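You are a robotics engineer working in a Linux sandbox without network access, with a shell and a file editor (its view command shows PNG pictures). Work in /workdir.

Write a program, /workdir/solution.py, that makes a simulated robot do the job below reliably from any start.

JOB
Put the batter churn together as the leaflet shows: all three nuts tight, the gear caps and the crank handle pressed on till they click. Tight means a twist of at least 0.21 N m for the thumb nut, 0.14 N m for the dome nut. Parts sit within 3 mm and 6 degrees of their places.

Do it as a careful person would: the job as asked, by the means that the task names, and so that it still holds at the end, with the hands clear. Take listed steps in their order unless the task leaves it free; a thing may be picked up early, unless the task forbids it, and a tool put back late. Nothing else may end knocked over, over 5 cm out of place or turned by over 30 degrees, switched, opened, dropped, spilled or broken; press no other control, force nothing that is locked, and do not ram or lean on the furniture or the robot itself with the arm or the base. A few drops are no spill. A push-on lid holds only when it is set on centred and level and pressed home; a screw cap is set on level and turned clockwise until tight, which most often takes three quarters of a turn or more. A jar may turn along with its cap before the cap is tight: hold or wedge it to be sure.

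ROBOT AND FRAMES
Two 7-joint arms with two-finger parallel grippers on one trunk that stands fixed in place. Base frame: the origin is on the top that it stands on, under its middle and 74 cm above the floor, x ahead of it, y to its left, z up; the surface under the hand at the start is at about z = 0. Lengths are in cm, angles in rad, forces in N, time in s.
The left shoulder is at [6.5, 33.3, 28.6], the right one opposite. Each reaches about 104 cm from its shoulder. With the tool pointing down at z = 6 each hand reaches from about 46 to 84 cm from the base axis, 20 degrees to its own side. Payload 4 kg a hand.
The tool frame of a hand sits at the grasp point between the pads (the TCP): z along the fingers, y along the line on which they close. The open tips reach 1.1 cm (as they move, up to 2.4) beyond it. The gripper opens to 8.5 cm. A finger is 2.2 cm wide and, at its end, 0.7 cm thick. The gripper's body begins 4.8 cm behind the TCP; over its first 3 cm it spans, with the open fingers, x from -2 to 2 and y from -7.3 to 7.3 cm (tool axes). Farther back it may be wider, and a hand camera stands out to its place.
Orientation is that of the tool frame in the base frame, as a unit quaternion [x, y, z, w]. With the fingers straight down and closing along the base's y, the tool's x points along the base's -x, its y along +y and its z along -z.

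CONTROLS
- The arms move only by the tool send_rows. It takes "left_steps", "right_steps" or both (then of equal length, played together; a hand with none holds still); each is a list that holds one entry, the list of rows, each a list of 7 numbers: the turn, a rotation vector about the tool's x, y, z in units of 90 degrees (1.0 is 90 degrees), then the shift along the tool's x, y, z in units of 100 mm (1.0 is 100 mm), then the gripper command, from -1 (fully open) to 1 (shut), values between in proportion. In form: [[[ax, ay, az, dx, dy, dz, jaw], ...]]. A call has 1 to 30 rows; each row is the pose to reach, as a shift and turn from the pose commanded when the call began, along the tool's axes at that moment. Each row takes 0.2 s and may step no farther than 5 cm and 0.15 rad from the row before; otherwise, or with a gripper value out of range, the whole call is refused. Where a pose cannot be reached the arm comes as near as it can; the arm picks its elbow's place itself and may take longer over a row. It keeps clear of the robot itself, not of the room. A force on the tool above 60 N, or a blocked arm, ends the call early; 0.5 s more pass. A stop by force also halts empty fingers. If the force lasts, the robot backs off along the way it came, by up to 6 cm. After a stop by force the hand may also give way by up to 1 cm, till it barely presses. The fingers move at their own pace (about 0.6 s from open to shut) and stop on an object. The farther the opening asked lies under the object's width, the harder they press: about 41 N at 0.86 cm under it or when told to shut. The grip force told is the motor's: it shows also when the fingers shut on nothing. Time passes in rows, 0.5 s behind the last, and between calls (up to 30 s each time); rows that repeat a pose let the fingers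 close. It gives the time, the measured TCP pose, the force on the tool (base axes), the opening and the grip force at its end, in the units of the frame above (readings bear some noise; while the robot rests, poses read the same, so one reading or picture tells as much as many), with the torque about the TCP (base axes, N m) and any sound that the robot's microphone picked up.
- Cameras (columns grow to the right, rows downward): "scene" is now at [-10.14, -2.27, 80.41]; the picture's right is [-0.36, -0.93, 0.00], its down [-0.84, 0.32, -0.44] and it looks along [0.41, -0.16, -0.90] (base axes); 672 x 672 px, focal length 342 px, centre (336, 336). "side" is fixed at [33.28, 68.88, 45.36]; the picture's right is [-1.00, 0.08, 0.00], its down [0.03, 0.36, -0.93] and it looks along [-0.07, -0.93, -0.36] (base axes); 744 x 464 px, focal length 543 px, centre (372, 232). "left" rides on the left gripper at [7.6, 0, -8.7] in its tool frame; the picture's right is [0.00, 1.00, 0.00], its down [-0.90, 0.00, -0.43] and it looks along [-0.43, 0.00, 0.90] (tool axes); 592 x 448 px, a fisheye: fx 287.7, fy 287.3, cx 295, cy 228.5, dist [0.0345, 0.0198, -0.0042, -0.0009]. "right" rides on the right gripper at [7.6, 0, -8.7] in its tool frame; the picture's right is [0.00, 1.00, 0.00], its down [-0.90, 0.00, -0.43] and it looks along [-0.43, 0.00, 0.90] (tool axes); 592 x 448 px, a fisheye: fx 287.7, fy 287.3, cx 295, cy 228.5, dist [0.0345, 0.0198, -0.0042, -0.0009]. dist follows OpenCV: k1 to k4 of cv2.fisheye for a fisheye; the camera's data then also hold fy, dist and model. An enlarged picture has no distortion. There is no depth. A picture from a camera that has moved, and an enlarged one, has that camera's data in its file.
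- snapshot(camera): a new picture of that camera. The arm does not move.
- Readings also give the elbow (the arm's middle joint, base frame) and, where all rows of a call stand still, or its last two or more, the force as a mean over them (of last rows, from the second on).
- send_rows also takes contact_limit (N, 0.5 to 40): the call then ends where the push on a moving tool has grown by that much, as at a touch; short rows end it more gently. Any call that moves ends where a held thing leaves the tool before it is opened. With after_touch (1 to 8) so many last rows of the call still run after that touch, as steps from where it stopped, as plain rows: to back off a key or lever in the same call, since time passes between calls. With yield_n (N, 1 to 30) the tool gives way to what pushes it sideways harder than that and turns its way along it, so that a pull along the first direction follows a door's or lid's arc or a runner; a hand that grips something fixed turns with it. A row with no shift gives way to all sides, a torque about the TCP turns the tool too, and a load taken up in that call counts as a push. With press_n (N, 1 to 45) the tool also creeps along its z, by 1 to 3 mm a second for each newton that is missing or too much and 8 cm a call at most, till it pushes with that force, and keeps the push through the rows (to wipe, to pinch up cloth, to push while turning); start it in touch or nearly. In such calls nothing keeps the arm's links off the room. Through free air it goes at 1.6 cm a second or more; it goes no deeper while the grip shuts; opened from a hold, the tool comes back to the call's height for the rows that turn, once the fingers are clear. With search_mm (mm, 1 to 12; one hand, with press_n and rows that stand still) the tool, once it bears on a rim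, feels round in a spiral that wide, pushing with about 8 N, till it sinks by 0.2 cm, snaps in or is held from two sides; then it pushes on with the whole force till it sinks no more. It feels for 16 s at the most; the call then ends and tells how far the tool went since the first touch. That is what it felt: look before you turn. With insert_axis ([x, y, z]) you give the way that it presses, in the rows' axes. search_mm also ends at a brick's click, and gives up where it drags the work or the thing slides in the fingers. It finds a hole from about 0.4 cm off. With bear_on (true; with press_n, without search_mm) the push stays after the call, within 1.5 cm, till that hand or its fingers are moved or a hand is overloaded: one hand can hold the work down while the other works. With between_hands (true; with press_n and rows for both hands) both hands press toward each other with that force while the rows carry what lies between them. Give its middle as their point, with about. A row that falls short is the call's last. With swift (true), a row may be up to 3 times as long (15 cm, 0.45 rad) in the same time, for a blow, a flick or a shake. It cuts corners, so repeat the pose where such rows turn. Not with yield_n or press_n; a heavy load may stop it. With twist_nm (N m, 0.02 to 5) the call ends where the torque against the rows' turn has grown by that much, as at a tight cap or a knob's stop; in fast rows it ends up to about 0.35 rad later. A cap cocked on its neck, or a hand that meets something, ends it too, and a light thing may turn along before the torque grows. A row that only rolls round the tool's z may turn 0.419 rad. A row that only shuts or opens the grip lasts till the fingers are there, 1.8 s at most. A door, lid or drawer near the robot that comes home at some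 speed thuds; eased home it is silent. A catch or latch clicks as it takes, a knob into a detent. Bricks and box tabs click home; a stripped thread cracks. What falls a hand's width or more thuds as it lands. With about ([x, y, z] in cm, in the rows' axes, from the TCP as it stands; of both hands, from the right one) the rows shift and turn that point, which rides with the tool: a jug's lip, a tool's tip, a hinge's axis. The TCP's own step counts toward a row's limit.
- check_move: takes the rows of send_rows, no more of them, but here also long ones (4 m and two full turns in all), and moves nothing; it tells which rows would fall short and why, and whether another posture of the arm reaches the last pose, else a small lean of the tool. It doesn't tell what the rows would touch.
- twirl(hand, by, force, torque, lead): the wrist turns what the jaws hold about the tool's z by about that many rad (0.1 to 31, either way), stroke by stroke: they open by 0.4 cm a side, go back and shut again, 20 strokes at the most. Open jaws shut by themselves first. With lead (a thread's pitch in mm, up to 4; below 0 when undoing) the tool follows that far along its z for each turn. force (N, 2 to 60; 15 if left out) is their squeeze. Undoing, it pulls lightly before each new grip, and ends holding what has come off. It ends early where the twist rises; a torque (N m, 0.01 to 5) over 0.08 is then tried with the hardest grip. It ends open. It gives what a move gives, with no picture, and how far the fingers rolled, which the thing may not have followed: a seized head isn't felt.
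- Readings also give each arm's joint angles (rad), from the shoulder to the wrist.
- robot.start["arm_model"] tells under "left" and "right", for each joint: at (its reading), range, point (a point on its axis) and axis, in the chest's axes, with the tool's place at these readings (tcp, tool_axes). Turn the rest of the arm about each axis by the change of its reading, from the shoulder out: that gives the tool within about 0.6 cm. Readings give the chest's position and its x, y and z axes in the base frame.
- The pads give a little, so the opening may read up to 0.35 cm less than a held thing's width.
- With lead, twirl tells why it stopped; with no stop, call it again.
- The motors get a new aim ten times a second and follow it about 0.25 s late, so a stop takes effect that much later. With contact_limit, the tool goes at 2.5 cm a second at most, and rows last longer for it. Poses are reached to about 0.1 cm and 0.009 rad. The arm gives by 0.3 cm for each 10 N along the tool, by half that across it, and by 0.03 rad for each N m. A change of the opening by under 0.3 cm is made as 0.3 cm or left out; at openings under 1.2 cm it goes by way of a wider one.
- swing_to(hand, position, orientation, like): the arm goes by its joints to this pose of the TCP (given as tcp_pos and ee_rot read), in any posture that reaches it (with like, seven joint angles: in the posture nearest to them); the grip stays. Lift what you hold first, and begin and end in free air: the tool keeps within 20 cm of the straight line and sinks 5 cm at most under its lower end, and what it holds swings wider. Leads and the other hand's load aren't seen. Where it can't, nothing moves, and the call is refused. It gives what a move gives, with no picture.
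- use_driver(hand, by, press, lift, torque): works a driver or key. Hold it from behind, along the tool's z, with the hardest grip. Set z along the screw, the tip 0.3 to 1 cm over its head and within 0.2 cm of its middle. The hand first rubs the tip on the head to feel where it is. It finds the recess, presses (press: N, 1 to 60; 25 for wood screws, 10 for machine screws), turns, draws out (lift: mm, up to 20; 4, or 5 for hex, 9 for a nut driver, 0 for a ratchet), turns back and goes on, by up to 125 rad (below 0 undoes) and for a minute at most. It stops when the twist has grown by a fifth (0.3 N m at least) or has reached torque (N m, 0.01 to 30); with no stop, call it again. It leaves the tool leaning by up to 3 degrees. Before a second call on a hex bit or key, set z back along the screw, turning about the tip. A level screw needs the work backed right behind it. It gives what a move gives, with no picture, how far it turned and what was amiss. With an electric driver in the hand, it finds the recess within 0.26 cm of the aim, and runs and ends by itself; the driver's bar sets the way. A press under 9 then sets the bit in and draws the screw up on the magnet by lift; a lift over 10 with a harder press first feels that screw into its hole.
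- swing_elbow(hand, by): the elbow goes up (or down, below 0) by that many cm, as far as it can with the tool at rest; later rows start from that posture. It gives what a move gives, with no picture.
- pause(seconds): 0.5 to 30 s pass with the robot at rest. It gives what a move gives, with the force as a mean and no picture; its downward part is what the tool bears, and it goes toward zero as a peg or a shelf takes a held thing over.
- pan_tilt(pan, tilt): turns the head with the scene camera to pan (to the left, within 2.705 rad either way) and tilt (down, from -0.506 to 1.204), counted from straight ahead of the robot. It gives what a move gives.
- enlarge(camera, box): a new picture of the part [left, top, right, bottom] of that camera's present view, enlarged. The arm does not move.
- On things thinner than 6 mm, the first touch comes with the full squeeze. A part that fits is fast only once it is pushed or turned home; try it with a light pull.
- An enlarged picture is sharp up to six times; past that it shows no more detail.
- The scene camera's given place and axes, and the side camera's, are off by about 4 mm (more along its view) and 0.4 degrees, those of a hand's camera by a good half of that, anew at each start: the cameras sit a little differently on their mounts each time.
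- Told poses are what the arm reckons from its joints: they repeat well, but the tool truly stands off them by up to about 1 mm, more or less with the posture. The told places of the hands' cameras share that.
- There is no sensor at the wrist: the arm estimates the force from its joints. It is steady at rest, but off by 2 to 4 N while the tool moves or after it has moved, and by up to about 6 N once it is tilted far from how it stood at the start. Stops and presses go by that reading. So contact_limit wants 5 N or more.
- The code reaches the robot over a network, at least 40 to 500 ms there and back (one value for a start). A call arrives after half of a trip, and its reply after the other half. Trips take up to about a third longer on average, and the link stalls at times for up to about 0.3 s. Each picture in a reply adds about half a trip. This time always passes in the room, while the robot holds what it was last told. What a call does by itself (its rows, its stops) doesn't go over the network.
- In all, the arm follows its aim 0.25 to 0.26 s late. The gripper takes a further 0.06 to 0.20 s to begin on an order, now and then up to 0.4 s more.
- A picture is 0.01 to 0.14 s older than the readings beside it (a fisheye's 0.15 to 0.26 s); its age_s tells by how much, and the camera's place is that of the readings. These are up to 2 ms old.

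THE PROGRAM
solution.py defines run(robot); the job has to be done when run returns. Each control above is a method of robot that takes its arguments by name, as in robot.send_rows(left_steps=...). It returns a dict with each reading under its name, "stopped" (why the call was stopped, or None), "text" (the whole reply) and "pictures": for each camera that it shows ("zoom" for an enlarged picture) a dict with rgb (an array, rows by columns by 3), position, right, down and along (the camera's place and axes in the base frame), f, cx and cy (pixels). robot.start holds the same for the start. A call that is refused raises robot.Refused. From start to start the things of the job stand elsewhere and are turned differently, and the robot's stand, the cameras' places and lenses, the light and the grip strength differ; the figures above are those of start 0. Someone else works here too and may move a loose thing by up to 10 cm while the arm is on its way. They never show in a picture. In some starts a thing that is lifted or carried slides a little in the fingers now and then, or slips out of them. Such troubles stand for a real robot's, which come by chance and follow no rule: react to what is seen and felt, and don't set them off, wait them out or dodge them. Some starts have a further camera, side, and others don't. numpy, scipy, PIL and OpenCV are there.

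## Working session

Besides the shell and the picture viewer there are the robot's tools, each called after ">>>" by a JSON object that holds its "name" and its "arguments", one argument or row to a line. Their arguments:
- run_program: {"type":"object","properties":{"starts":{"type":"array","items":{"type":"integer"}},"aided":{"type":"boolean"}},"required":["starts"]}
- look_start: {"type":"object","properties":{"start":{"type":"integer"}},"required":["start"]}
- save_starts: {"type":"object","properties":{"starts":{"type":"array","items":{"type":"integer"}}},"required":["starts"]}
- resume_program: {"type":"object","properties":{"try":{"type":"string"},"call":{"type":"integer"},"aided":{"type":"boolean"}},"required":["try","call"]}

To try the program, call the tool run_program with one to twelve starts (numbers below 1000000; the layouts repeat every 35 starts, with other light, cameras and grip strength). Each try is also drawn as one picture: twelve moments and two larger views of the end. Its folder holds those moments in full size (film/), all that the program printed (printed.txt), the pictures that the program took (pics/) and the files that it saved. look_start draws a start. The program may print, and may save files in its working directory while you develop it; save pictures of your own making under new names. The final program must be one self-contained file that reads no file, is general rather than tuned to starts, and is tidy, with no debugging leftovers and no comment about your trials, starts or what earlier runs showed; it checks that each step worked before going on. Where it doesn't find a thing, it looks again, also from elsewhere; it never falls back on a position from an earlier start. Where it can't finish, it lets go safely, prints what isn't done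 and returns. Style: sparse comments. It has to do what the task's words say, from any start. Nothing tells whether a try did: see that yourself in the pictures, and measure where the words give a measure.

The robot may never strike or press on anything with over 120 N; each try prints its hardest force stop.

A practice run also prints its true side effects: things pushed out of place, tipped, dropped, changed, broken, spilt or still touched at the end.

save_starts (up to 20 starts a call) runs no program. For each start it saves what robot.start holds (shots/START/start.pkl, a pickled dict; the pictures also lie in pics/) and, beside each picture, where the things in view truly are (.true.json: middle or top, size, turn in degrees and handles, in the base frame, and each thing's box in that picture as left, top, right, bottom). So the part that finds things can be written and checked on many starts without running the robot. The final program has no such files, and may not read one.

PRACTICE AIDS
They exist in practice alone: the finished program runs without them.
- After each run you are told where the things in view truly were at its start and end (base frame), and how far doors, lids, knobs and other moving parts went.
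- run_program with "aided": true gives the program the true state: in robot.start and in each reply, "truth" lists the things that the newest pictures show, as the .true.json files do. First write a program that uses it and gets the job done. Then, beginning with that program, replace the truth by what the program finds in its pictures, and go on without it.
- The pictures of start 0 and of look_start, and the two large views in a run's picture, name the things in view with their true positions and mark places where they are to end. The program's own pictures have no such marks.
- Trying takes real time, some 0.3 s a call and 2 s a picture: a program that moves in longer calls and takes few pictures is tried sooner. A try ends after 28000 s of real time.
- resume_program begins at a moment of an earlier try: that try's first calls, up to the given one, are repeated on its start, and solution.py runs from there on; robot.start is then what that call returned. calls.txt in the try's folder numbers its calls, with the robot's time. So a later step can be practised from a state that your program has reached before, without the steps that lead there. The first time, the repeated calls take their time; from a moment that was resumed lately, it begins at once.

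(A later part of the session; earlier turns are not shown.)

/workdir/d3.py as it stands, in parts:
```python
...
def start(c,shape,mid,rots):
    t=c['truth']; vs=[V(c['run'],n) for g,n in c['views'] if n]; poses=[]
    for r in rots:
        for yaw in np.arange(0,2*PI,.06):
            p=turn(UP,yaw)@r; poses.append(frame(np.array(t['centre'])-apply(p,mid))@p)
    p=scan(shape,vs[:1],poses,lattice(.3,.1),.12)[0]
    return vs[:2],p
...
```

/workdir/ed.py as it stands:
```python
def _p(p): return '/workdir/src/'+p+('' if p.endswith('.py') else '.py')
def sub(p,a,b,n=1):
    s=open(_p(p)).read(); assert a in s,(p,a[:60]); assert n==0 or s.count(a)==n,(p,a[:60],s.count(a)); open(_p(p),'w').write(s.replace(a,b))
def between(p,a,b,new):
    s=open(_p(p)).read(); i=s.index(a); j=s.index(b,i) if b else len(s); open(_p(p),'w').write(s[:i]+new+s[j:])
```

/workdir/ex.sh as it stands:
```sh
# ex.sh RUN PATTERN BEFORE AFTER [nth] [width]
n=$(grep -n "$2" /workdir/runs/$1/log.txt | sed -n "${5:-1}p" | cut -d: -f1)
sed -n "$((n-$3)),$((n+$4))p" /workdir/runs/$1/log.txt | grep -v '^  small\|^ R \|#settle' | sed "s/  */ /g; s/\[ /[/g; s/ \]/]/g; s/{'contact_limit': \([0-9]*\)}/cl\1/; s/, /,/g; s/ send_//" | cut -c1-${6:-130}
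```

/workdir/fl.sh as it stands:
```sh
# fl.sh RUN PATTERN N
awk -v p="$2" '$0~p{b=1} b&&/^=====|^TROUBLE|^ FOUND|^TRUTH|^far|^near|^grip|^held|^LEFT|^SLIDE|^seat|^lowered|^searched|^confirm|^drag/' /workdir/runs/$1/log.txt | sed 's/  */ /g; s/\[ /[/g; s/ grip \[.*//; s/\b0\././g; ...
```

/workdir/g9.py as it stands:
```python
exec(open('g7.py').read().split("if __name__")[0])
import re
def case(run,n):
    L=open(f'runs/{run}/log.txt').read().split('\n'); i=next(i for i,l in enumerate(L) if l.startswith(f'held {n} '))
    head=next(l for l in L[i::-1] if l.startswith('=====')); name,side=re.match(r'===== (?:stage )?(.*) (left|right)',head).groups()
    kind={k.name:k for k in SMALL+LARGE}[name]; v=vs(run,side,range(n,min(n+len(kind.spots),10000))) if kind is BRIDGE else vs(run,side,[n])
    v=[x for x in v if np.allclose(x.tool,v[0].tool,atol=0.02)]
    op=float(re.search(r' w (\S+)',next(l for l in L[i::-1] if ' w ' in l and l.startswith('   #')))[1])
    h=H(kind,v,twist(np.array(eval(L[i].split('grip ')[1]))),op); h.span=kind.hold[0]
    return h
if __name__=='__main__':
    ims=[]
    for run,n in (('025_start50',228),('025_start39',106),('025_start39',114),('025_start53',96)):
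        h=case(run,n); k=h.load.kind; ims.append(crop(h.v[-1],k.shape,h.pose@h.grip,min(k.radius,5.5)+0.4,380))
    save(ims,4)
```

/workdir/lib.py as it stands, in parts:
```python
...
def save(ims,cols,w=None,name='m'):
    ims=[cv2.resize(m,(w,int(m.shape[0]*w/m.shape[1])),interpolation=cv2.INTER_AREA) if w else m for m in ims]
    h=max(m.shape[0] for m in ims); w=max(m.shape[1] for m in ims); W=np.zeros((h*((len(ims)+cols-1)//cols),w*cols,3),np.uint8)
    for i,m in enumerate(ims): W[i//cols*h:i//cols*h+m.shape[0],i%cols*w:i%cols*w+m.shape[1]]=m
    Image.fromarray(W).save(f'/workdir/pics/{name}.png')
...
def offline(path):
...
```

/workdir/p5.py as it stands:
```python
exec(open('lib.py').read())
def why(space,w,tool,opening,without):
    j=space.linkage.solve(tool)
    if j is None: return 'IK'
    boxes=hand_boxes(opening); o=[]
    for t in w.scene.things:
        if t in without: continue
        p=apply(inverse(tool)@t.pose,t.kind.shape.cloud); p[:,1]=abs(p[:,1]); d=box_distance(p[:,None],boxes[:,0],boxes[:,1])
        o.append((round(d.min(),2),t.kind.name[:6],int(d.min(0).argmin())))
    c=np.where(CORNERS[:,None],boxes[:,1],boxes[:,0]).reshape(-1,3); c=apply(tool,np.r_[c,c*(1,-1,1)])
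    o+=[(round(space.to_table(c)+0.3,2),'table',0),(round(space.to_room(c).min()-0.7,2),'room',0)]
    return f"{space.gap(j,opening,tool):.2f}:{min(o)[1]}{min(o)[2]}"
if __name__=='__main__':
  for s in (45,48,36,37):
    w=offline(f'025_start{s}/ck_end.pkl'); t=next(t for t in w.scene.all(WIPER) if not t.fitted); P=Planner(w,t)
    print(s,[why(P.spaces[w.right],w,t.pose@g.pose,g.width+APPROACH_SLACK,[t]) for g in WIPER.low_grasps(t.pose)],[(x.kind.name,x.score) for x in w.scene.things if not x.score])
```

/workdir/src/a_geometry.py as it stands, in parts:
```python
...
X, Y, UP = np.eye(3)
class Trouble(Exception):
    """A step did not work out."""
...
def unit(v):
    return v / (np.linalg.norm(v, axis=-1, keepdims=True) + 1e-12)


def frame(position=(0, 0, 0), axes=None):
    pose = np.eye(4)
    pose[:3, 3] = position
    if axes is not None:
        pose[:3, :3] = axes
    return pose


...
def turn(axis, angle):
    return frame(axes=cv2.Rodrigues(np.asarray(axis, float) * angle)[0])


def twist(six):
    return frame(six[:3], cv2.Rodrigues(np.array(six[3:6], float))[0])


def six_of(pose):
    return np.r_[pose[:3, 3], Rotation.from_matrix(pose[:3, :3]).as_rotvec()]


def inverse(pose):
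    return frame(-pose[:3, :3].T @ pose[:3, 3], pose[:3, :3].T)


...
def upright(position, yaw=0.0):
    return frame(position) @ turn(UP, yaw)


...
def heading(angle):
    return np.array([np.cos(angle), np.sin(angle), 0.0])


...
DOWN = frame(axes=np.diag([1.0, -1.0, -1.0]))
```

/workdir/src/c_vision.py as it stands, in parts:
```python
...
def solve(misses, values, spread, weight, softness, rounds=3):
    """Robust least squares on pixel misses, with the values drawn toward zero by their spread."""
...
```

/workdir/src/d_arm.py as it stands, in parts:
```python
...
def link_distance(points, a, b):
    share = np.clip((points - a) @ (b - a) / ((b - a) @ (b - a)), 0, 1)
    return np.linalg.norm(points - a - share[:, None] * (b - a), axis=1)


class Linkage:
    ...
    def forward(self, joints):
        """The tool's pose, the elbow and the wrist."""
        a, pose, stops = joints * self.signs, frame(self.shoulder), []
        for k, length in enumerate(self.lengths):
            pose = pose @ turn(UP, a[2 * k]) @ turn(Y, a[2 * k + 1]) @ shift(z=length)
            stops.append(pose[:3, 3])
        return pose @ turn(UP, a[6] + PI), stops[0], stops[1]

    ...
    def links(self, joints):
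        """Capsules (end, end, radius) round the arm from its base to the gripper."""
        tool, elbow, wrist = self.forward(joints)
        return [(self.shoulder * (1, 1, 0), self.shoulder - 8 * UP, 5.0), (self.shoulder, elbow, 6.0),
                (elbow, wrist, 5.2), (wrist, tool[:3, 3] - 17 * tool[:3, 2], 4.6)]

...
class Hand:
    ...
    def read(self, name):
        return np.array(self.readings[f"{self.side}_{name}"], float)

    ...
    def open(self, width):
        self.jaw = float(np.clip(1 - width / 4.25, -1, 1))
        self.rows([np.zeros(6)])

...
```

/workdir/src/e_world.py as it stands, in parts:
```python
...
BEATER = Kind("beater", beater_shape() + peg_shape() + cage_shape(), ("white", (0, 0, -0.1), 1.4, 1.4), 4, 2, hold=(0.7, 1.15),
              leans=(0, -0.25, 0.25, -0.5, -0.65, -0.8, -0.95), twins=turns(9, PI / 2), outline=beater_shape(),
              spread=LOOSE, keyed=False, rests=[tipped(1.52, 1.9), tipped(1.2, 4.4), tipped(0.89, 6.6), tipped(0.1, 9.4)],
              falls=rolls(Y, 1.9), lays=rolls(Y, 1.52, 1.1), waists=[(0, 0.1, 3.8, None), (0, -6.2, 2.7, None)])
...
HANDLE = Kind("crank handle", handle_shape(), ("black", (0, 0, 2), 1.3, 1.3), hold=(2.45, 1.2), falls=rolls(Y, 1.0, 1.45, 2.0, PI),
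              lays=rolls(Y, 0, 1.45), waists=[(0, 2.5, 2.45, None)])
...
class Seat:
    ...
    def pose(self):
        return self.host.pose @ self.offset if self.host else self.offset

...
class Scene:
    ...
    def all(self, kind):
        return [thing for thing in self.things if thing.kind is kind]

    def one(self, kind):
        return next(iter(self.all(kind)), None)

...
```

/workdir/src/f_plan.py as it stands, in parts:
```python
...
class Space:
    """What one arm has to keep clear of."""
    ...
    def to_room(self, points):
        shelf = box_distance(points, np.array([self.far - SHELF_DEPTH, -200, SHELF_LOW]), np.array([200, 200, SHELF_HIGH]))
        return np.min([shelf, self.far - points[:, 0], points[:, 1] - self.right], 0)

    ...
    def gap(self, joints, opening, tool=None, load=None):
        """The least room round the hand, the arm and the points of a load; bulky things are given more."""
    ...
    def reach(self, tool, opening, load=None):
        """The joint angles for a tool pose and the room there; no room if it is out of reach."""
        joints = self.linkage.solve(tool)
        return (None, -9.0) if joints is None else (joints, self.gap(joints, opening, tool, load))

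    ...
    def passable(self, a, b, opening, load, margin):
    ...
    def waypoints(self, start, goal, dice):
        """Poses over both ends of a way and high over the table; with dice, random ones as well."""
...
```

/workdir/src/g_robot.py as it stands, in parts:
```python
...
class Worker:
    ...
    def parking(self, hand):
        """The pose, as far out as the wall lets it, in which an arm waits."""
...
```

```bash
cd /workdir; cp -r src src_bak5; head -c 1800 runs/026_start84/log.txt | grep -v '^  small'; echo; sh fl.sh 026_start70 "===== large gear" 60
```

```text
   #1 t1 l send_ 3r j-1.00  [31.96, 4.94, 38.55] F [-0.2, -0.2, -0.9] w 8.52 0.0   
   #2 t3 r send_ 4r j-1.00  [31.98, -34.53, 38.08] F [3.1, -2.1, -1.8] w 8.52 0.1   
TROUBLE there is no free way for the arm
TROUBLE there is no free way for the arm
TROUBLE there is no free way for the arm
TROUBLE there is no free way for the arm
TROUBLE there is no free way for the arm
TROUBLE there is no free way for the arm
TROUBLE there is no free way for the arm
TROUBLE there is no free way for the arm
TROUBLE there is no free way for the arm
TROUBLE there is no free way for the arm
TROUBLE there is no free way for the arm
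TROUBLE there is no free way for the arm
   #3 t37 l swing   [29.38, 21.75, 37.96] F [0.2, -0.7, -1.5] w 8.52 0.0   
   #4 t40 l swing   [29.68, 42.5, 36.43] F [0.4, 0.3, -0.8] w 8.52 0.0   
   #5 t43 l swing   [15.03, 56.32, 34.99] F [-0.4, 0.2, -0.3] w 8.52 0.0   
TROUBLE there is no free way for the arm
TROUBLE there is no free way for the arm
TROUBLE there is no free way for the arm
TROUBLE there is no free way for the arm
TROUBLE there is no free way for the arm
TROUBLE there is no free way for the arm
TROUBLE there is no free way for the arm
TROUBLE there is no free way for the arm
TROUBLE there is no free way for the arm
TROUBLE there is no free way for the arm
TROUBLE there is no free way for the arm
TROUBLE there is no free way for the arm
CHECKPOINT end call 5 real 106
real 106 cpu 44 calls 5 pics 0

===== large gear right .34 lean .0 [31.46 -56.36 2.62]
far large gear 198 .86 226 [-.01 .53 .12 . . 1.52]
near 199 .68 421 .81 [31.36 -56.86 .45] tilt .003
grip 1.47
TROUBLE the large gear has slipped out of the fingers
LEFT 616 large gear [31.2,-56.8,2.7] -105.0 0
 FOUND large gear [31.3 -56.7 2.8] .85 err [.08 .12 .05] tilt 0/0 yaw -105/-105.0
===== large gear right .51 lean .0 [31.28 -56.68 2.75]
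far large gear 209 .87 226 [.15 .05 .03 . -. -. ]
near 210 .81 422 .82 [31.29 -56.83 .46] tilt .003
grip 1.53
held 211 73/62 74/65 74/65 0 [-.14 .38 -.02 -.02 -.01 .09]
held 212 74/62 79/70 80/72 1 [.34 .06 .04 -.07 -.03 -.03]
seat 214 .59 226 [-.06 .5 -.51 -.01 -. -.07]
lowered .12 [.25 .26]
LEFT 659 large gear [26.7,-16.3,14.4] -97.0 0
confirm 218 .78 .78 183 [-.08 -.3 1.32 -.03 .01 . ] [26.66 -16.29 12.18]
===== crank arm right .84 lean .0 [26.83 -64.83 1.62]
far crank arm 219 .65 133 [.01 -.02 -.1 -. . . ]
near 220 .63 269 .64 [27.49 -62.33 .35] tilt .001
grip 3.0
held 221 51/24 64/45 64/44 1 [.35 .14 .03 -.02 -.14 .01]
held 222 50/39 60/42 62/42 1 [-.23 .33 .12 -.04 -.09 -.03]
seat 225 .74 354 [-1.4 .67 -.13 . . . ]
lowered .97 [-.31 .38]
TRUTH 691 large gear [26.7,-16.3,14.4] -97.0 0 -> [26.6,-16.4,14.3] -98.0 0
searched .01 [-1.01 -.02]
LEFT 692 crank arm [26.9,-13.7,16.6] 83.0 7
TRUTH 692 crank arm [26.9,-13.8,16.8] 82.0 0 -> [26.9,-13.7,16.6] 83.0 7
confirm 227 .64 .64 126 [-.87 .51 -.2 -.1 .21 . ] [26.63 -16.34 15.55]
===== dome nut right .4 lean .0 [35.24 -48.5 1.28]
far dome nut 228 .92 64 [-. -.08 .01 -. . -. ]
near 229 .66 155 .92 [35.26 -48.55 .41] tilt .001
grip 2.4
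held 230 80/78 83/80 85/80 0 [-.1 .06 -.01 -. . . ]
held 231 78/77 83/81 88/85 1 [.06 -.09 .19 -.02 .03 . ]
seat 233 .79 60 [-1.12 1.06 .01 -. -. . ]
lowered .13 [-.06 .03]
confirm 235 .91 .92 91 [-.15 .15 1.14 -.02 -.02 -. ] [26.73 -16.3 17.41]
===== at dome nut left .0
far dome nut 237 .87 64 [-.01 -.14 .04 . . .08]
near 238 .63 156 .89 [26.81 -16.36 17.36] tilt .001
TRUTH 742 large gear [26.6,-16.4,14.3] -98.0 0 -> [26.7,-16.3,14.4] -97.0 0
TRUTH 744 large gear [26.7,-16.3,14.4] -97.0 0 -> [26.7,-16.4,14.4] 23.0 0
TRUTH 744 crank arm [26.9,-13.7,16.6] 83.0 7 -> [24.2,-17.5,16.7] -157.0 4
===== crank handle right .11 lean .0 [20.45 -65.41 2.13]
far crank handle 240 .55 49 [.02 -.07 .01 -. -. -.12]
near 241 .72 120 .83 [20.46 -65.49 .38] tilt .001
grip 2.4
held 242 75/63 88/85 88/86 1 [-.29 .11 .04 -.01 -.11 . ]
held 243 84/80 85/80 85/84 0 [.06 .22 .01 -. -. -. ]
held 246 84/77 86/79 85/82 0 [.07 .06 .02 -. -. -. ]
seat 249 .57 110 [.26 .39 -.07 . . . ]
lowered .08 [.01 .14]
TRUTH 783 crank arm [24.2,-17.5,16.7] -157.0 4 -> [24.2,-17.5,16.5] -157.0 6
LEFT 785 crank handle [21.2,-18.7,18.1] 8.0 4
TRUTH 785 crank handle [21.1,-18.7,17.8] 8.0 6 -> [21.2,-18.7,18.1] 8.0 4
TRUTH 785 crank arm [24.2,-17.5,16.5] -157.0 6 -> [24.2,-17.4,16.6] -158.0 4
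```

```bash
cd /workdir && sh ex.sh 026_start74 "TROUBLE" 8 3 1 170; grep -n "TROUBLE" runs/026_start74/log.txt | tail -1; sh ex.sh 026_start74 "TROUBLE" 1 8 10 170
```

```text
 #742 t2040 l 4r j0.02 [19.86,-34.55,6.97] F [1.7,1.7,-1.8] w 4.14 0.2 
near 238 0.67 130 0.81 [20.06 -35.06 0.36] tilt 0.003
 #745 t2042 l 1r j0.02 [19.87,-34.48,6.96] F [1.2,1.7,-1.4] w 4.14 0.1 
 #746 t2045 l 8r j0.02 cl9 [20.0,-34.9,4.07] F [1.3,0.6,1.4] w 4.14 0.0 
 #747 t2046 l 1r j1.00 [20.0,-34.89,4.09] F [1.2,0.7,1.5] w 2.36 43.8 
grip 2.36
 #748 t2049 l 10r j1.00 cl20 [20.05,-34.93,8.59] F [1.1,1.1,-2.8] w 2.36 44.1 
held 239 78/75 82/78 83/80 0 [0.03 -0.26 0.01 -0.01 -0.01 -0.01] grip [-0.378,-0.015,3.718,-2.579,1.632,-0.192]
TROUBLE there is no free way for the arm
TROUBLE there is no free way for the arm
TROUBLE there is no free way for the arm
TROUBLE there is no free way for the arm
748:TROUBLE there is no free way for the arm
TROUBLE there is no free way for the arm
TROUBLE there is no free way for the arm
 #751 t2084 l swing [17.31,-22.91,9.16] F [2.4,-1.9,-0.1] w 2.36 43.4 
 #752 t2087 l swing [13.45,2.29,27.45] F [1.2,-1.2,-0.9] w 2.36 44.0 
held 240 78/76 84/81 84/81 1 [0.2 -0.1 0.03 -0.04 -0.08 -0.03] grip [-0.327,-0.018,3.676,-2.58,1.634,-0.193]
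track 241 0.63 283 [0.09 0.35 0.13 -0.01 0. -0.]
respin 242 0.81 57 [0.21 -0.3 0.02 0.09 0.14 0.08]
 #758 t2095 l 10r j1.00 [24.0,9.27,21.91] F [0.4,-0.4,-0.4] w 2.36 43.8 
seat 243 0.46 110 [0.7 -0.54 -0.46 0. -0. 0.]
 #761 t2098 l 5r j1.00 [20.4,5.82,21.9] F [2.0,1.4,-1.9] w 2.36 43.9 
```

```bash
cd /workdir && sh ex.sh 026_start70 "===== at dome" 0 32 1 230 | tail -17; for s in 73 75 78 79 86 87 89 74 83; do grep -A22 "===== at dome" runs/026_start$s/log.txt | grep "twirl" | sed 's/  */ /g' | sed 's/J \[.*\] T/T/; s/{.*}//' | cut -c1-170; grep "^tightened" runs/026_start$s/log.txt | tail -1; done
```

```text
TRUTH 744 large gear [26.7,-16.3,14.4] -97.0 0 -> [26.7,-16.4,14.4] 23.0 0
TRUTH 744 crank arm [26.9,-13.7,16.6] 83.0 7 -> [24.2,-17.5,16.7] -157.0 4
 #744 t2016 l twirl {'by': 31,'force': 15,'torque': 0.2,'lead': 1.5} [26.62,-16.29,19.19] F [-0.6,1.1,0.2] w 3.63 0.0 ('J',[0.756,0.756,-0.791,1.346,0.538,1.25,1.92],'T',[0.02,-0.23,0.09]) STOP the twist at the wrist rose to the t
 #745 t2018 l 5r j0.01 [26.59,-16.29,22.7] F [-0.7,0.0,0.2] w 4.23 0.1 
tightened True 37.2 0.91 [-0.36 -0.24 0.45]
CHECKPOINT tight1d call 747 real 3308
===== crank handle right 0.11 lean 0.0 [20.45 -65.41 2.13]
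 #748 t2024 l swing [48.0,16.97,25.78] F [-0.3,0.9,0.2] w 4.23 0.1 
 #749 t2026 l swing [38.42,48.65,29.95] F [0.4,0.6,0.2] w 4.23 0.0 
 #750 t2031 l swing [15.07,56.29,35.01] F [-1.9,-0.2,0.1] w 4.23 0.1 
 #751 t2032 r 1r j0.02 [15.11,-56.3,35.02] F [0.2,-1.0,1.1] w 4.11 0.0 
 #752 t2036 r swing [16.98,-58.34,12.37] F [0.0,0.2,-0.2] w 4.11 0.0 
far crank handle 240 0.55 49 [0.02 -0.07 0.01 -0. -0. -0.12]
 #755 t2039 r 4r j0.02 [20.5,-65.51,6.92] F [-0.2,1.1,-0.8] w 4.11 0.0 
near 241 0.72 120 0.83 [20.46 -65.49 0.38] tilt 0.001
 #758 t2041 r 1r j0.02 [20.48,-65.48,6.94] F [-0.2,1.2,-0.8] w 4.11 0.0 
 #759 t2044 r 8r j0.02 cl9 [20.45,-65.47,3.89] F [-0.9,-0.4,-0.6] w 4.11 0.0 
 #813 t1988 r twirl  [35.74, -18.89, 19.77] F [0.2, -0.5, -0.5] w 3.77 0.2 ('J', [0.665, 0.192, 0.272, 2.04, -0.073, 0.922, -2.845], 'T', [0.05, -0.12, 0.22]) fingers rol
 #814 t2059 r twirl  [35.7, -18.89, 19.53] F [-0.2, -1.9, 0.4] w 3.68 0.0 ('J', [0.618, 0.188, 0.208, 2.051, -0.047, 0.901, -2.704], 'T', [0.13, 0.03, -0.02]) fingers rol
 #815 t2106 r twirl  [35.74, -18.84, 19.41] F [-0.1, -1.8, -0.6] w 3.56 0.0 ('J', [0.225, 0.213, -0.253, 2.033, 0.066, 0.906, 0.178], 'T', [0.08, -0.11, -0.08]) STOP the 
tightened True 37.4 0.89 [0.28 0.1  0.72]
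 #785 t1964 l twirl  [26.76, -17.04, 19.7] F [0.7, 2.4, -2.3] w 3.78 0.1 ('J', [0.702, 0.836, -0.974, 1.299, 0.675, 1.342, 2.808], 'T', [-0.32, 0.14, -0.17]) fingers roll
 #786 t2035 l twirl  [26.73, -17.05, 19.58] F [0.3, 1.9, -0.3] w 3.78 0.0 ('J', [0.7, 0.853, -0.998, 1.286, 0.696, 1.367, 2.796], 'T', [-0.28, 0.05, -0.11]) fingers rolle
 #787 t2075 l twirl  [26.74, -17.04, 19.44] F [-0.8, 1.4, -2.2] w 3.71 0.2 ('J', [0.784, 0.771, -0.77, 1.295, 0.525, 1.286, 1.918], 'T', [-0.11, -0.15, -0.08]) STOP the t
tightened True 37.3 0.89 [ 0.16 -0.14  0.99]
 #656 t1614 r twirl  [27.05, 14.18, 19.79] F [-1.1, -0.2, -1.0] w 3.57 0.0 ('J', [1.578, 0.66, 0.754, 1.436, -0.466, 1.23, -3.06], 'T', [0.05, -0.05, -0.18]) fingers roll
 #657 t1685 r twirl  [27.05, 14.21, 19.65] F [-0.9, -0.4, -1.5] w 3.57 0.0 ('J', [1.6, 0.66, 0.784, 1.454, -0.482, 1.213, -3.056], 'T', [0.18, -0.15, -0.09]) fingers roll
 #658 t1733 r twirl  [27.07, 14.19, 19.52] F [0.1, 1.0, -1.0] w 3.63 0.1 ('J', [1.372, 0.588, 0.374, 1.449, -0.229, 1.136, -2.059], 'T', [0.05, 0.1, -0.02]) STOP the twis
tightened True 37.6 0.91 [-0.21  0.25  0.93]
 #786 t1925 l twirl  [30.18, -18.65, 19.84] F [-2.8, 2.0, -2.3] w 3.8 0.0 ('J', [0.744, 0.862, -0.878, 1.164, 0.641, 1.386, 2.77], 'T', [-0.18, -0.37, 0.21]) fingers roll
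 #787 t1997 l twirl  [30.22, -18.73, 19.57] F [-1.6, 2.3, -2.5] w 3.8 0.0 ('J', [0.723, 0.869, -0.909, 1.183, 0.667, 1.368, 2.763], 'T', [-0.27, -0.42, 0.11]) fingers rol
 #788 t2037 l twirl  [30.21, -18.64, 19.55] F [-2.4, 2.8, -2.4] w 3.73 0.0 ('J', [0.801, 0.794, -0.691, 1.203, 0.501, 1.292, 1.847], 'T', [-0.41, -0.48, 0.1]) STOP the tw
tightened True 37.0 0.91 [-0.05 -0.35  0.78]
 #749 t2041 l twirl  [42.76, -11.47, 19.69] F [-0.4, 0.3, 1.4] w 3.74 0.2 ('J', [0.508, 0.862, -0.838, 1.143, 0.616, 1.375, 2.812], 'T', [0.02, -0.24, 0.23]) fingers roll
 #750 t2113 l twirl  [42.69, -11.3, 19.45] F [-0.5, -0.4, 1.5] w 3.74 0.0 ('J', [0.48, 0.867, -0.874, 1.169, 0.632, 1.358, 2.798], 'T', [0.12, -0.26, 0.16]) fingers rolle
 #751 t2161 l twirl  [42.65, -11.33, 19.4] F [-0.5, 0.5, 1.3] w 3.71 0.0 ('J', [0.768, 0.717, -0.204, 1.194, 0.133, 1.225, 0.19], 'T', [-0.2, -0.29, 0.31]) STOP the twist
tightened True 37.7 0.88 [-0.06  0.04  0.68]
 #694 t1703 l twirl  [31.86, 9.49, 19.75] F [-1.5, 0.1, 0.0] w 3.76 0.1 ('J', [-0.173, 0.953, -1.724, 1.96, 0.953, 1.463, 3.056], 'T', [0.03, -0.11, 0.02]) fingers rolled
 #695 t1774 l twirl  [31.86, 9.52, 19.65] F [-1.6, 1.3, 0.1] w 3.76 0.1 ('J', [-0.175, 0.97, -1.731, 1.955, 0.953, 1.471, 3.065], 'T', [-0.13, -0.2, 0.05]) fingers rolled
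 #696 t1812 l twirl  [31.89, 9.51, 19.58] F [-0.5, 1.2, 0.9] w 3.67 0.1 ('J', [-0.126, 0.483, -1.18, 1.965, 0.522, 1.03, 1.456], 'T', [-0.22, 0.05, -0.01]) STOP the twist
tightened True 37.6 0.87 [ 0.14 -0.34  1.04]
 #865 t2238 l twirl  [23.53, -17.78, 19.68] F [2.2, -1.3, -0.7] w 3.77 0.2 ('J', [0.75, 0.84, -1.002, 1.314, 0.698, 1.349, 2.829], 'T', [0.2, 0.29, 0.07]) fingers rolled:
 #866 t2310 l twirl  [23.54, -17.76, 19.36] F [2.7, -0.1, -1.9] w 3.77 0.0 ('J', [0.735, 0.853, -1.03, 1.321, 0.716, 1.347, 2.813], 'T', [-0.06, 0.4, 0.01]) fingers rolle
 #867 t2349 l twirl  [23.54, -17.76, 19.39] F [0.6, -1.0, 1.1] w 3.72 0.1 ('J', [0.85, 0.749, -0.731, 1.318, 0.489, 1.26, 1.676], 'T', [0.19, 0.24, 0.03]) STOP the twist 
tightened True 37.7 0.89 [-0.06  0.11  0.44]
 #729 t1906 l twirl  [26.51, 6.72, 19.67] F [2.3, 1.2, 0.1] w 3.76 0.1 ('J', [-0.037, 0.932, -1.742, 2.009, 0.934, 1.431, 3.065], 'T', [-0.18, 0.3, -0.09]) fingers rolled
 #730 t1978 l twirl  [26.54, 6.7, 19.48] F [0.2, 1.6, -0.1] w 3.72 0.0 ('J', [-0.04, 0.955, -1.752, 2.009, 0.939, 1.44, 3.06], 'T', [-0.21, 0.0, -0.02]) fingers rolled: 1
 #731 t2018 l twirl  [26.55, 6.74, 19.44] F [0.8, 2.5, -1.0] w 3.69 0.0 ('J', [-0.058, 0.548, -1.346, 2.011, 0.604, 1.065, 1.854], 'T', [-0.32, 0.16, -0.19]) STOP the twi
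tightened True 37.9 0.91 [-0.31 -0.42  0.76]
 #723 t1753 r twirl  [36.88, 7.39, 19.69] F [-1.8, 1.0, 1.1] w 3.76 0.1 ('J', [1.368, 0.649, 0.787, 1.475, -0.482, 1.218, -3.058], 'T', [-0.15, -0.21, -0.1]) fingers roll
 #724 t1824 r twirl  [36.89, 7.43, 19.47] F [-1.2, -0.2, 0.4] w 3.76 0.1 ('J', [1.384, 0.651, 0.801, 1.484, -0.485, 1.204, -3.063], 'T', [-0.07, -0.12, -0.02]) fingers ro
 #725 t1863 r twirl  [36.86, 7.38, 19.46] F [-0.2, -0.3, 0.6] w 3.76 0.1 ('J', [1.143, 0.572, 0.363, 1.475, -0.206, 1.126, -1.852], 'T', [0.03, 0.07, -0.06]) STOP the twi
tightened True 37.5 0.89 [ 0.48 -0.14  0.63]
```

```bash
cd /workdir && cat > p8.py <<'E'
exec(open('p5.py').read().split("if __name__")[0])
w=offline('026_start84/ck_end.pkl'); h=w.right; sp=Space(w.scene,h)
print(h.joints,h.read('elbow'),h.linkage.forward(h.joints)[1],h.pose.round(2),sp.gap(h.joints,8.5),w.scene.walls)
L=h.linkage.links(h.joints)
for a,b,r in L[1:]:
    line=a+np.linspace(.15,1,8)[:,None]*(b-a); print(a,b,link_distance(sp.coarse,a,b).min()-r-1.2,sp.to_room(line).min()-r-.8)
p=w.parking(h); j=h.linkage.solve(p); print(p[:3,3],j,sp.gap(j,8.5)); print([round(sp.gap(h.joints+(j-h.joints)*s,8.5),2) for s in np.linspace(0,1,20)])
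print(h.linkage.solve(h.pose))
E
python p8.py
```

```text
[ 1.68  0.38  2.27  1.76 -0.29  1.62 -2.52] [  5.91 -17.    67.5 ] [  4.33 -17.59  67.7 ] [[ -1.    -0.     0.    32.  ]
 [ -0.     1.     0.   -34.52]
 [ -0.    -0.    -1.    38.08]
 [  0.     0.     0.     1.  ]] -1.6596501546938256 (66.0, -42.0)
[  6.   -32.99  28.58] [  4.33 -17.59  67.7 ] 13.354043981266969 4.51981866656238
[  4.33 -17.59  67.7 ] [ 29.99 -35.66  69.39] 14.15404398126697 0.34236066598086246
[ 29.99 -35.66  69.39] [ 30.03 -35.64  55.44] 44.31527203384566 0.9448397517969898
[ 30.72 -29.25  35.  ] [ 0.15 -0.15 -0.    1.85 -0.    1.44  0.  ] 1.2920583885518127
[np.float64(-1.66), np.float64(-1.93), np.float64(-1.98), np.float64(-2.69), np.float64(-3.44), np.float64(-3.89), np.float64(-4.02), np.float64(-3.8), np.float64(-3.75), np.float64(-3.39), np.float64(-3.16), np.float64(-2.65), np.float64(-2.35), np.float64(-1.75), np.float64(-0.79), np.float64(0.5), np.float64(1.19), np.float64(1.03), np.float64(1.07), np.float64(1.29)]
None
```

```bash
cd /workdir && cat > p9.py <<'E'
exec(open('p5.py').read().split("if __name__")[0])
def case74():
    w=offline('026_start74/ck_tight1d.pkl'); h=w.left; t=w.scene.one(HANDLE); g=twist(np.array([-0.378,-0.015,3.718,-2.579,1.632,-0.192]))
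    tool=frame((20.05,-34.93,8.59),(t.pose@inverse(g))[:3,:3]); j=h.linkage.solve(tool)
    h.readings['left_joint angles']=j; h.readings['right_joint angles']=w.right.linkage.solve(w.parking(w.right)); h.readings['left_grip_width']=2.36; h.load,h.grip=t,g
    goal=h.linkage.solve(frame((13.45,2.29,27.45),(turn(UP,0.9)@tool)[:3,:3])); return w,h,j,goal
def parts(sp,h,j):
    o=[]
    for a,b,r in h.linkage.links(j)[1:]:
        line=a+np.linspace(.15,1,8)[:,None]*(b-a); d=link_distance(sp.coarse,a,b); o+=[round(d.min()-r-1.2,1),sp.coarse[d.argmin()].round().tolist()]
    return o
if __name__=='__main__':
    w,h,j,goal=case74(); sp=Space(w.scene,h); print(j,goal,w.scene.walls,w.parking(w.right)[:3,3],sp.gap(j,2.36,load=h.load_points),parts(sp,h,j))
    print(sp.gap(goal,2.36,load=h.load_points),parts(sp,h,goal))
    print([round(sp.gap(j+(goal-j)*s,2.36,load=h.load_points),1) for s in np.linspace(0,1,14)])
    print([round(float(sp.reach(p,2.36,h.load_points)[1]),1) for p in sp.waypoints(j,goal,None)])
E
python p9.py
```

```text
[ 1.37  1.01  0.    0.95  0.01  1.03 -0.1 ] [ 1.46  0.01  0.    1.98  0.15  1.09 -1.15] (np.float64(74.23119190681979), np.float64(-48.70000000000037)) [ 30.72 -36.73  35.  ] 0.34141180652413117 [np.float64(11.2), [-5.0, 1.0, 40.0], np.float64(0.3), [25.0, -31.0, 40.0], np.float64(0.5), [25.0, -33.0, 33.0]]
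9.098509866006287 [np.float64(24.5), [-11.0, 7.0, 77.0], np.float64(12.5), [-9.0, 1.0, 54.0], np.float64(11.3), [-5.0, 1.0, 40.0]]
[np.float64(0.3), np.float64(0.8), np.float64(0.3), np.float64(-1.3), np.float64(-0.7), np.float64(1.1), np.float64(2.5), np.float64(4.9), np.float64(7.8), np.float64(13.1), np.float64(12.6), np.float64(12.1), np.float64(10.4), np.float64(9.1)]
[-0.3, -2.5, -2.6, -2.2, -2.1, -3.0, 4.4, 12.8, 13.0, 13.0, 14.3, 14.4, 14.9, 7.8, 9.6, 14.8, 7.8, 14.9, 13.5, 13.8, 7.2, 4.8, 12.8, 11.2, 4.5, 1.2, 13.5, 13.8, 7.2, 4.8, 13.5, 14.8, 16.2, 14.9]
```

```bash
cd /workdir && cat > e10.py <<'E'
from ed import *
between('f_plan','    def waypoints(',None,'''    def waypoints(self, start, goal):
        """Poses over both ends of a way and high over the table."""
        base = self.linkage.shoulder * (1, 1, 0)
        for joints in (start, goal):
            tool = self.linkage.forward(joints)[0]
            inward = unit((0.8 * base + 28 * X - tool[:3, 3]) * (1, 1, 0))
            for rise, draw in ((6, 0), (12, 0), (20, 0), (8, 10), (16, 12), (26, 8), (0, 14)):
                yield frame(min(rise, max(0, 36 - tool[2, 3])) * UP + draw * inward) @ tool
        for angle, radius, z in itertools.product((-0.9, -0.45, 0, 0.45, 0.9), (26, 36), (30, 38)):
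            yaw = angle - (start[6] + goal[6]) / 2 * self.linkage.signs[6]
            yield upright(base + radius * heading(angle) + z * UP, yaw) @ DOWN

    def ways_out(self, end, opening, load, margin, dice):
        """Postures that can be reached from one in a narrow spot, found by random steps."""
        stops = [end]
        for _ in range(300):
            last = stops[dice.integers(len(stops))]
            stop = last + dice.normal(0, (0.15, 0.12, 0.08, 0.15, 0.08, 0.12, 0.2))
            if (stop > self.linkage.low + 0.1).all() and (stop < self.linkage.high - 0.1).all():
                if self.gap(stop, opening, load=load) > margin and self.passable(last, stop, opening, load, margin):
                    stops.append(stop)
            if len(stops) > 18:
                break
        return stops[1:]

    def route(self, start, goal, opening, load, dice):
        """Postures that lead from one to another in free air."""
        stops = [self.reach(pose, opening, load) for pose in self.waypoints(start, goal)]
        for margin, ends in ((1.8, ()), (1.8, (start, goal)), (0.6, (start, goal))):
            nodes = [start, goal] + [joints for joints, gap in stops if gap > margin]
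            nodes += [stop for end in ends for stop in self.ways_out(end, opening, load, margin, dice)]
            cost = np.array([[np.linalg.norm(a - b) + 0.3 for b in nodes] for a in nodes])
            checked = set()
            for _ in range(600):
                before = dijkstra(cost, indices=1, return_predecessors=True)[1]
                if before[0] < 0:
                    break
                path = [0]
                while path[-1] != 1:
                    path.append(before[path[-1]])
                for i, j in zip(path, path[1:]):
                    if (i, j) not in checked and not self.passable(nodes[i], nodes[j], opening, load, margin):
                        cost[i, j] = cost[j, i] = np.inf
                        break
                    checked.add((i, j))
                else:
                    return [nodes[k] for k in path[1:]]
        raise Trouble("there is no free way for the arm")
''')
E
python e10.py; cat > p10.py <<'E'
exec(open('p9.py').read().split("if __name__=='__main__':\n    w,h")[0])
import time
w,h,j,goal=case74(); w2=offline('026_start84/ck_end.pkl'); r=w2.right
for sp,a,b,op,load in ((Space(w.scene,h),j,goal,2.36,h.load_points),(Space(w2.scene,r),r.joints,r.linkage.solve(w2.parking(r)),8.5,None)):
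    for seed in range(5):
        t=time.time()
        try: p=sp.route(a,b,op,load,np.random.default_rng(seed)); print([sp.linkage.forward(x)[0][:3,3].round().tolist() for x in p],round(time.time()-t,1))
        except Trouble: print('none',time.time()-t)
E
python p10.py; W=150 sh fl.sh 026_start81 "===== beater" 64
```

```text
none 6.819747686386108
none 6.0978102684021
[[19.0, -26.0, 9.0], [13.0, 2.0, 27.0]] 5.6
[[19.0, -26.0, 8.0], [13.0, 2.0, 27.0]] 5.7
[[20.0, -27.0, 7.0], [13.0, 2.0, 27.0]] 5.9
[[23.0, -23.0, 33.0], [26.0, -27.0, 28.0], [31.0, -29.0, 35.0]] 1.7
[[22.0, -23.0, 34.0], [24.0, -31.0, 25.0], [31.0, -29.0, 35.0]] 1.4
[[29.0, -24.0, 34.0], [25.0, -28.0, 27.0], [31.0, -29.0, 35.0]] 1.9
[[23.0, -29.0, 32.0], [22.0, -29.0, 24.0], [31.0, -29.0, 35.0]] 2.4
[[24.0, -31.0, 37.0], [18.0, -24.0, 24.0], [31.0, -29.0, 35.0]] 1.8
===== beater right 4.49 lean 1.1 [51.27 -22.93 1.01]
far beater 122 .67 413 [-.22 .57 -.1 . .01 -.01]
near 123 .62 639 .57 [52.69 -20.62 1.87] tilt 1.483
grip 1.01
held 124 29/20 40/28 41/22 1 [.66 .39 .03 -.04 .01 -.28]
held 125 40/22 44/27 47/33 1 [.03 -.45 .01 .01 .11 -. ]
seat 127 .0 0 [-.56 -.64 . . . . ]
held 128 35/23 38/24 50/42 2 [-14.6 -.08 6.38 .03 .17 .07]
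held 129 45/39 49/40 51/46 0 [. -.1 -. . . .03]
seat 131 .0 0 [.04 -.6 . . . . ]
held 133 25/18 31/27 42/33 2 [-6.41 .13 4.8 -.03 .64 -.11]
TROUBLE the beater cannot be brought over its place
held 134 39/33 39/33 39/33 0 [-. . -. -. . .]
seat 136 .63 72 [-.11 -.64 -.98 .01 -.01 -.03]
lowered 6.17 [-.78 -.03]
SLIDE 390 wire beater [-4.76 -.03 4.07] -> [-4.53 .11 4.43] at [25.7 19.2 10.7] -108.0 1
searched -.07 [1.32 1.67]
LEFT 391 wire beater [25.8,19.8,10.5] -107.0 11
TRUTH 391 wire beater [25.7,19.2,10.7] -108.0 1 -> [25.8,19.8,10.5] -107.0 11
TRUTH 392 wire beater [25.8,19.8,10.5] -107.0 11 -> [26.6,18.9,9.6] -90.0 0
confirm 138 .2 .28 125 [-.3 .02 -.79 -.12 -.11 -. ] [25.51 18.9 11.22]
TROUBLE the beater does not sit in its place
===== beater left 1.23 lean .0 [26.08 19.59 9.01]
far beater 139 .53 187 [-.18 -.15 .66 -.01 -.04 .9 ]
near 140 .36 335 .28 [26.53 18.93 12.34] tilt .173
TROUBLE the beater is not where it was
 FOUND beater [28. -40.1 1.5] .61 err [.16 -.42 -.07] tilt 84/84 yaw 107/118.0
===== beater left 5.65 lean .8 [27.96 -40.12 1.53]
far beater 175 .66 419 [.16 .28 -.01 .01 . -.03]
near 176 .65 834 .63 [30.44 -38.77 1.87] tilt 1.48
TRUTH 475 wire beater [27.8,-39.7,1.6] 118.0 84 -> [27.7,-39.7,1.8] 120.0 88
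grip .66
held 177 47/24 58/49 69/59 2 [-.39 -.1 .83 .04 .66 .17]
held 178 61/52 65/60 66/62 1 [-.05 .29 .09 .02 -.11 .07]
seat 180 .4 207 [-.63 -.04 -.17 . . .03]
TRUTH 489 wire beater [26.6,18.9,9.6] -90.0 0 -> [27.0,19.4,9.7] -84.0 32
SLIDE 489 wire beater [4.06 .12 5.14] -> [3.83 -.34 5.26] at [24.9 18.6 18.2] 69.0 6
TRUTH 489 bowl wiper [25.7,21.8,8.9] -94.0 1 -> [25.6,21.8,8.9] -92.0 0
SLIDE 490 wire beater [3.83 -.34 5.26] -> [3.47 -.5 5.49] at [24.9 18.5 18. ] 67.0 10
TRUTH 491 wire beater [27.0,19.4,9.7] -84.0 32 -> [27.0,19.5,9.7] -82.0 32
TRUTH 492 steel mixing bowl [25.2,15.4,5.3] 154.0 0 -> [25.3,15.6,5.2] 154.0 0
SLIDE 494 wire beater [3.47 -.5 5.49] -> [3.11 -.66 5.73] at [24.4 18.2 17.2] 67.0 15
lowered 8.39 [-1.22 .86]
TRUTH 495 wire beater [27.0,19.5,9.7] -82.0 32 -> [26.9,19.6,9.7] -74.0 30
searched 8.18 [-1.52 2.16]
TRUTH 496 wire beater [26.9,19.6,9.7] -74.0 30 -> [25.4,18.9,8.5] -55.0 0
SLIDE 496 wire beater [3.11 -.66 5.73] -> [1.7 -.39 6.24] at [24.1 17. 16.8] 67.0 29
TRUTH 496 bowl wiper [25.6,21.8,8.9] -92.0 0 -> [25.7,21.8,8.9] -94.0 0
searched 7.31 [-1.82 1.16]
held 182 18/14 22/18 50/46 2 [-2.15 -.02 -.8 .09 -4.39 .04]
held 183 48/44 52/46 62/49 0 [.04 .09 . .01 . -.1 ]
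TRUTH 506 wire beater [25.4,18.9,8.5] -55.0 0 -> [25.5,18.8,8.6] -53.0 3
SLIDE 506 wire beater [1.7 -.39 6.24] -> [1.66 .04 6.28] at [25.8 18.6 18.2] 72.0 5
seat 185 .46 185 [-.58 1.59 -.62 .01 . .14]
TRUTH 509 wire beater [25.5,18.8,8.6] -53.0 3 -> [25.5,18.9,8.6] -55.0 2
TRUTH 510 wire beater [25.5,18.9,8.6] -55.0 2 -> [25.4,18.9,8.5] -55.0 0
lowered 9.41 [.51 .09]
TRUTH 515 wire beater [25.4,18.9,8.5] -55.0 0 -> [25.4,18.9,8.5] -57.0 0
searched 9.25 [-.69 -.61]
SLIDE 516 wire beater [1.66 .04 6.28] -> [1.44 .13 6.05] at [25.7 18.3 18.1] 68.0 7
searched 9.13 [.41 -2.11]
held 187 31/15 36/23 49/36 2 [3.06 .56 2.75 .01 -2. .11]
held 188 44/26 44/24 46/34 0 [-.01 -.21 -. .02 -. .02]
TRUTH 526 wire beater [25.4,18.9,8.5] -57.0 0 -> [25.3,18.1,9.2] -63.0 18
```

```bash
cd /workdir && sed -i 's/stop = last + dice.normal(0, (0.15, 0.12, 0.08, 0.15, 0.08, 0.12, 0.2))/stop = last + dice.normal(0, (0.15, 0.12, 0.08, 0.15, 0.08, 0.12, 0.2)) * dice.uniform(0.2, 1.2)/' src/f_plan.py; python p10.py | cut -c1-100 | head -5; cat > g14.py <<'E'
exec(open('g9.py').read().split("if __name__=='__main__':\n    ims")[0])
ims=[]
for n in (124,125,128):
    h=case('026_start81',n); v=h.v[0]; ims.append(draw(v,BEATER.shape,h.pose@h.grip)); print(v.size,six_of(h.grip))
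ims.append(V('026_start81',126).rgb); ims.append(V('026_start81',127).rgb); ims.append(V('026_start81',139).rgb)
save(ims,3,480)
E
python g14.py
```

```text
none 13.075958967208862
[[12.0, 17.0, 22.0], [13.0, 2.0, 27.0]] 5.9
[[17.0, -22.0, 13.0], [13.0, 2.0, 27.0]] 4.3
[[18.0, -28.0, 8.0], [13.0, 2.0, 27.0]] 4.6
[[18.0, -29.0, 9.0], [13.0, 2.0, 27.0]] 5.8
[592 448] [-2.21  0.01  2.76  2.2   0.91  1.35]
[592 448] [-2.15  0.13  2.73  2.2   0.89  1.33]
[592 448] [-2.15  0.09  2.73  2.21  0.89  1.32]
```

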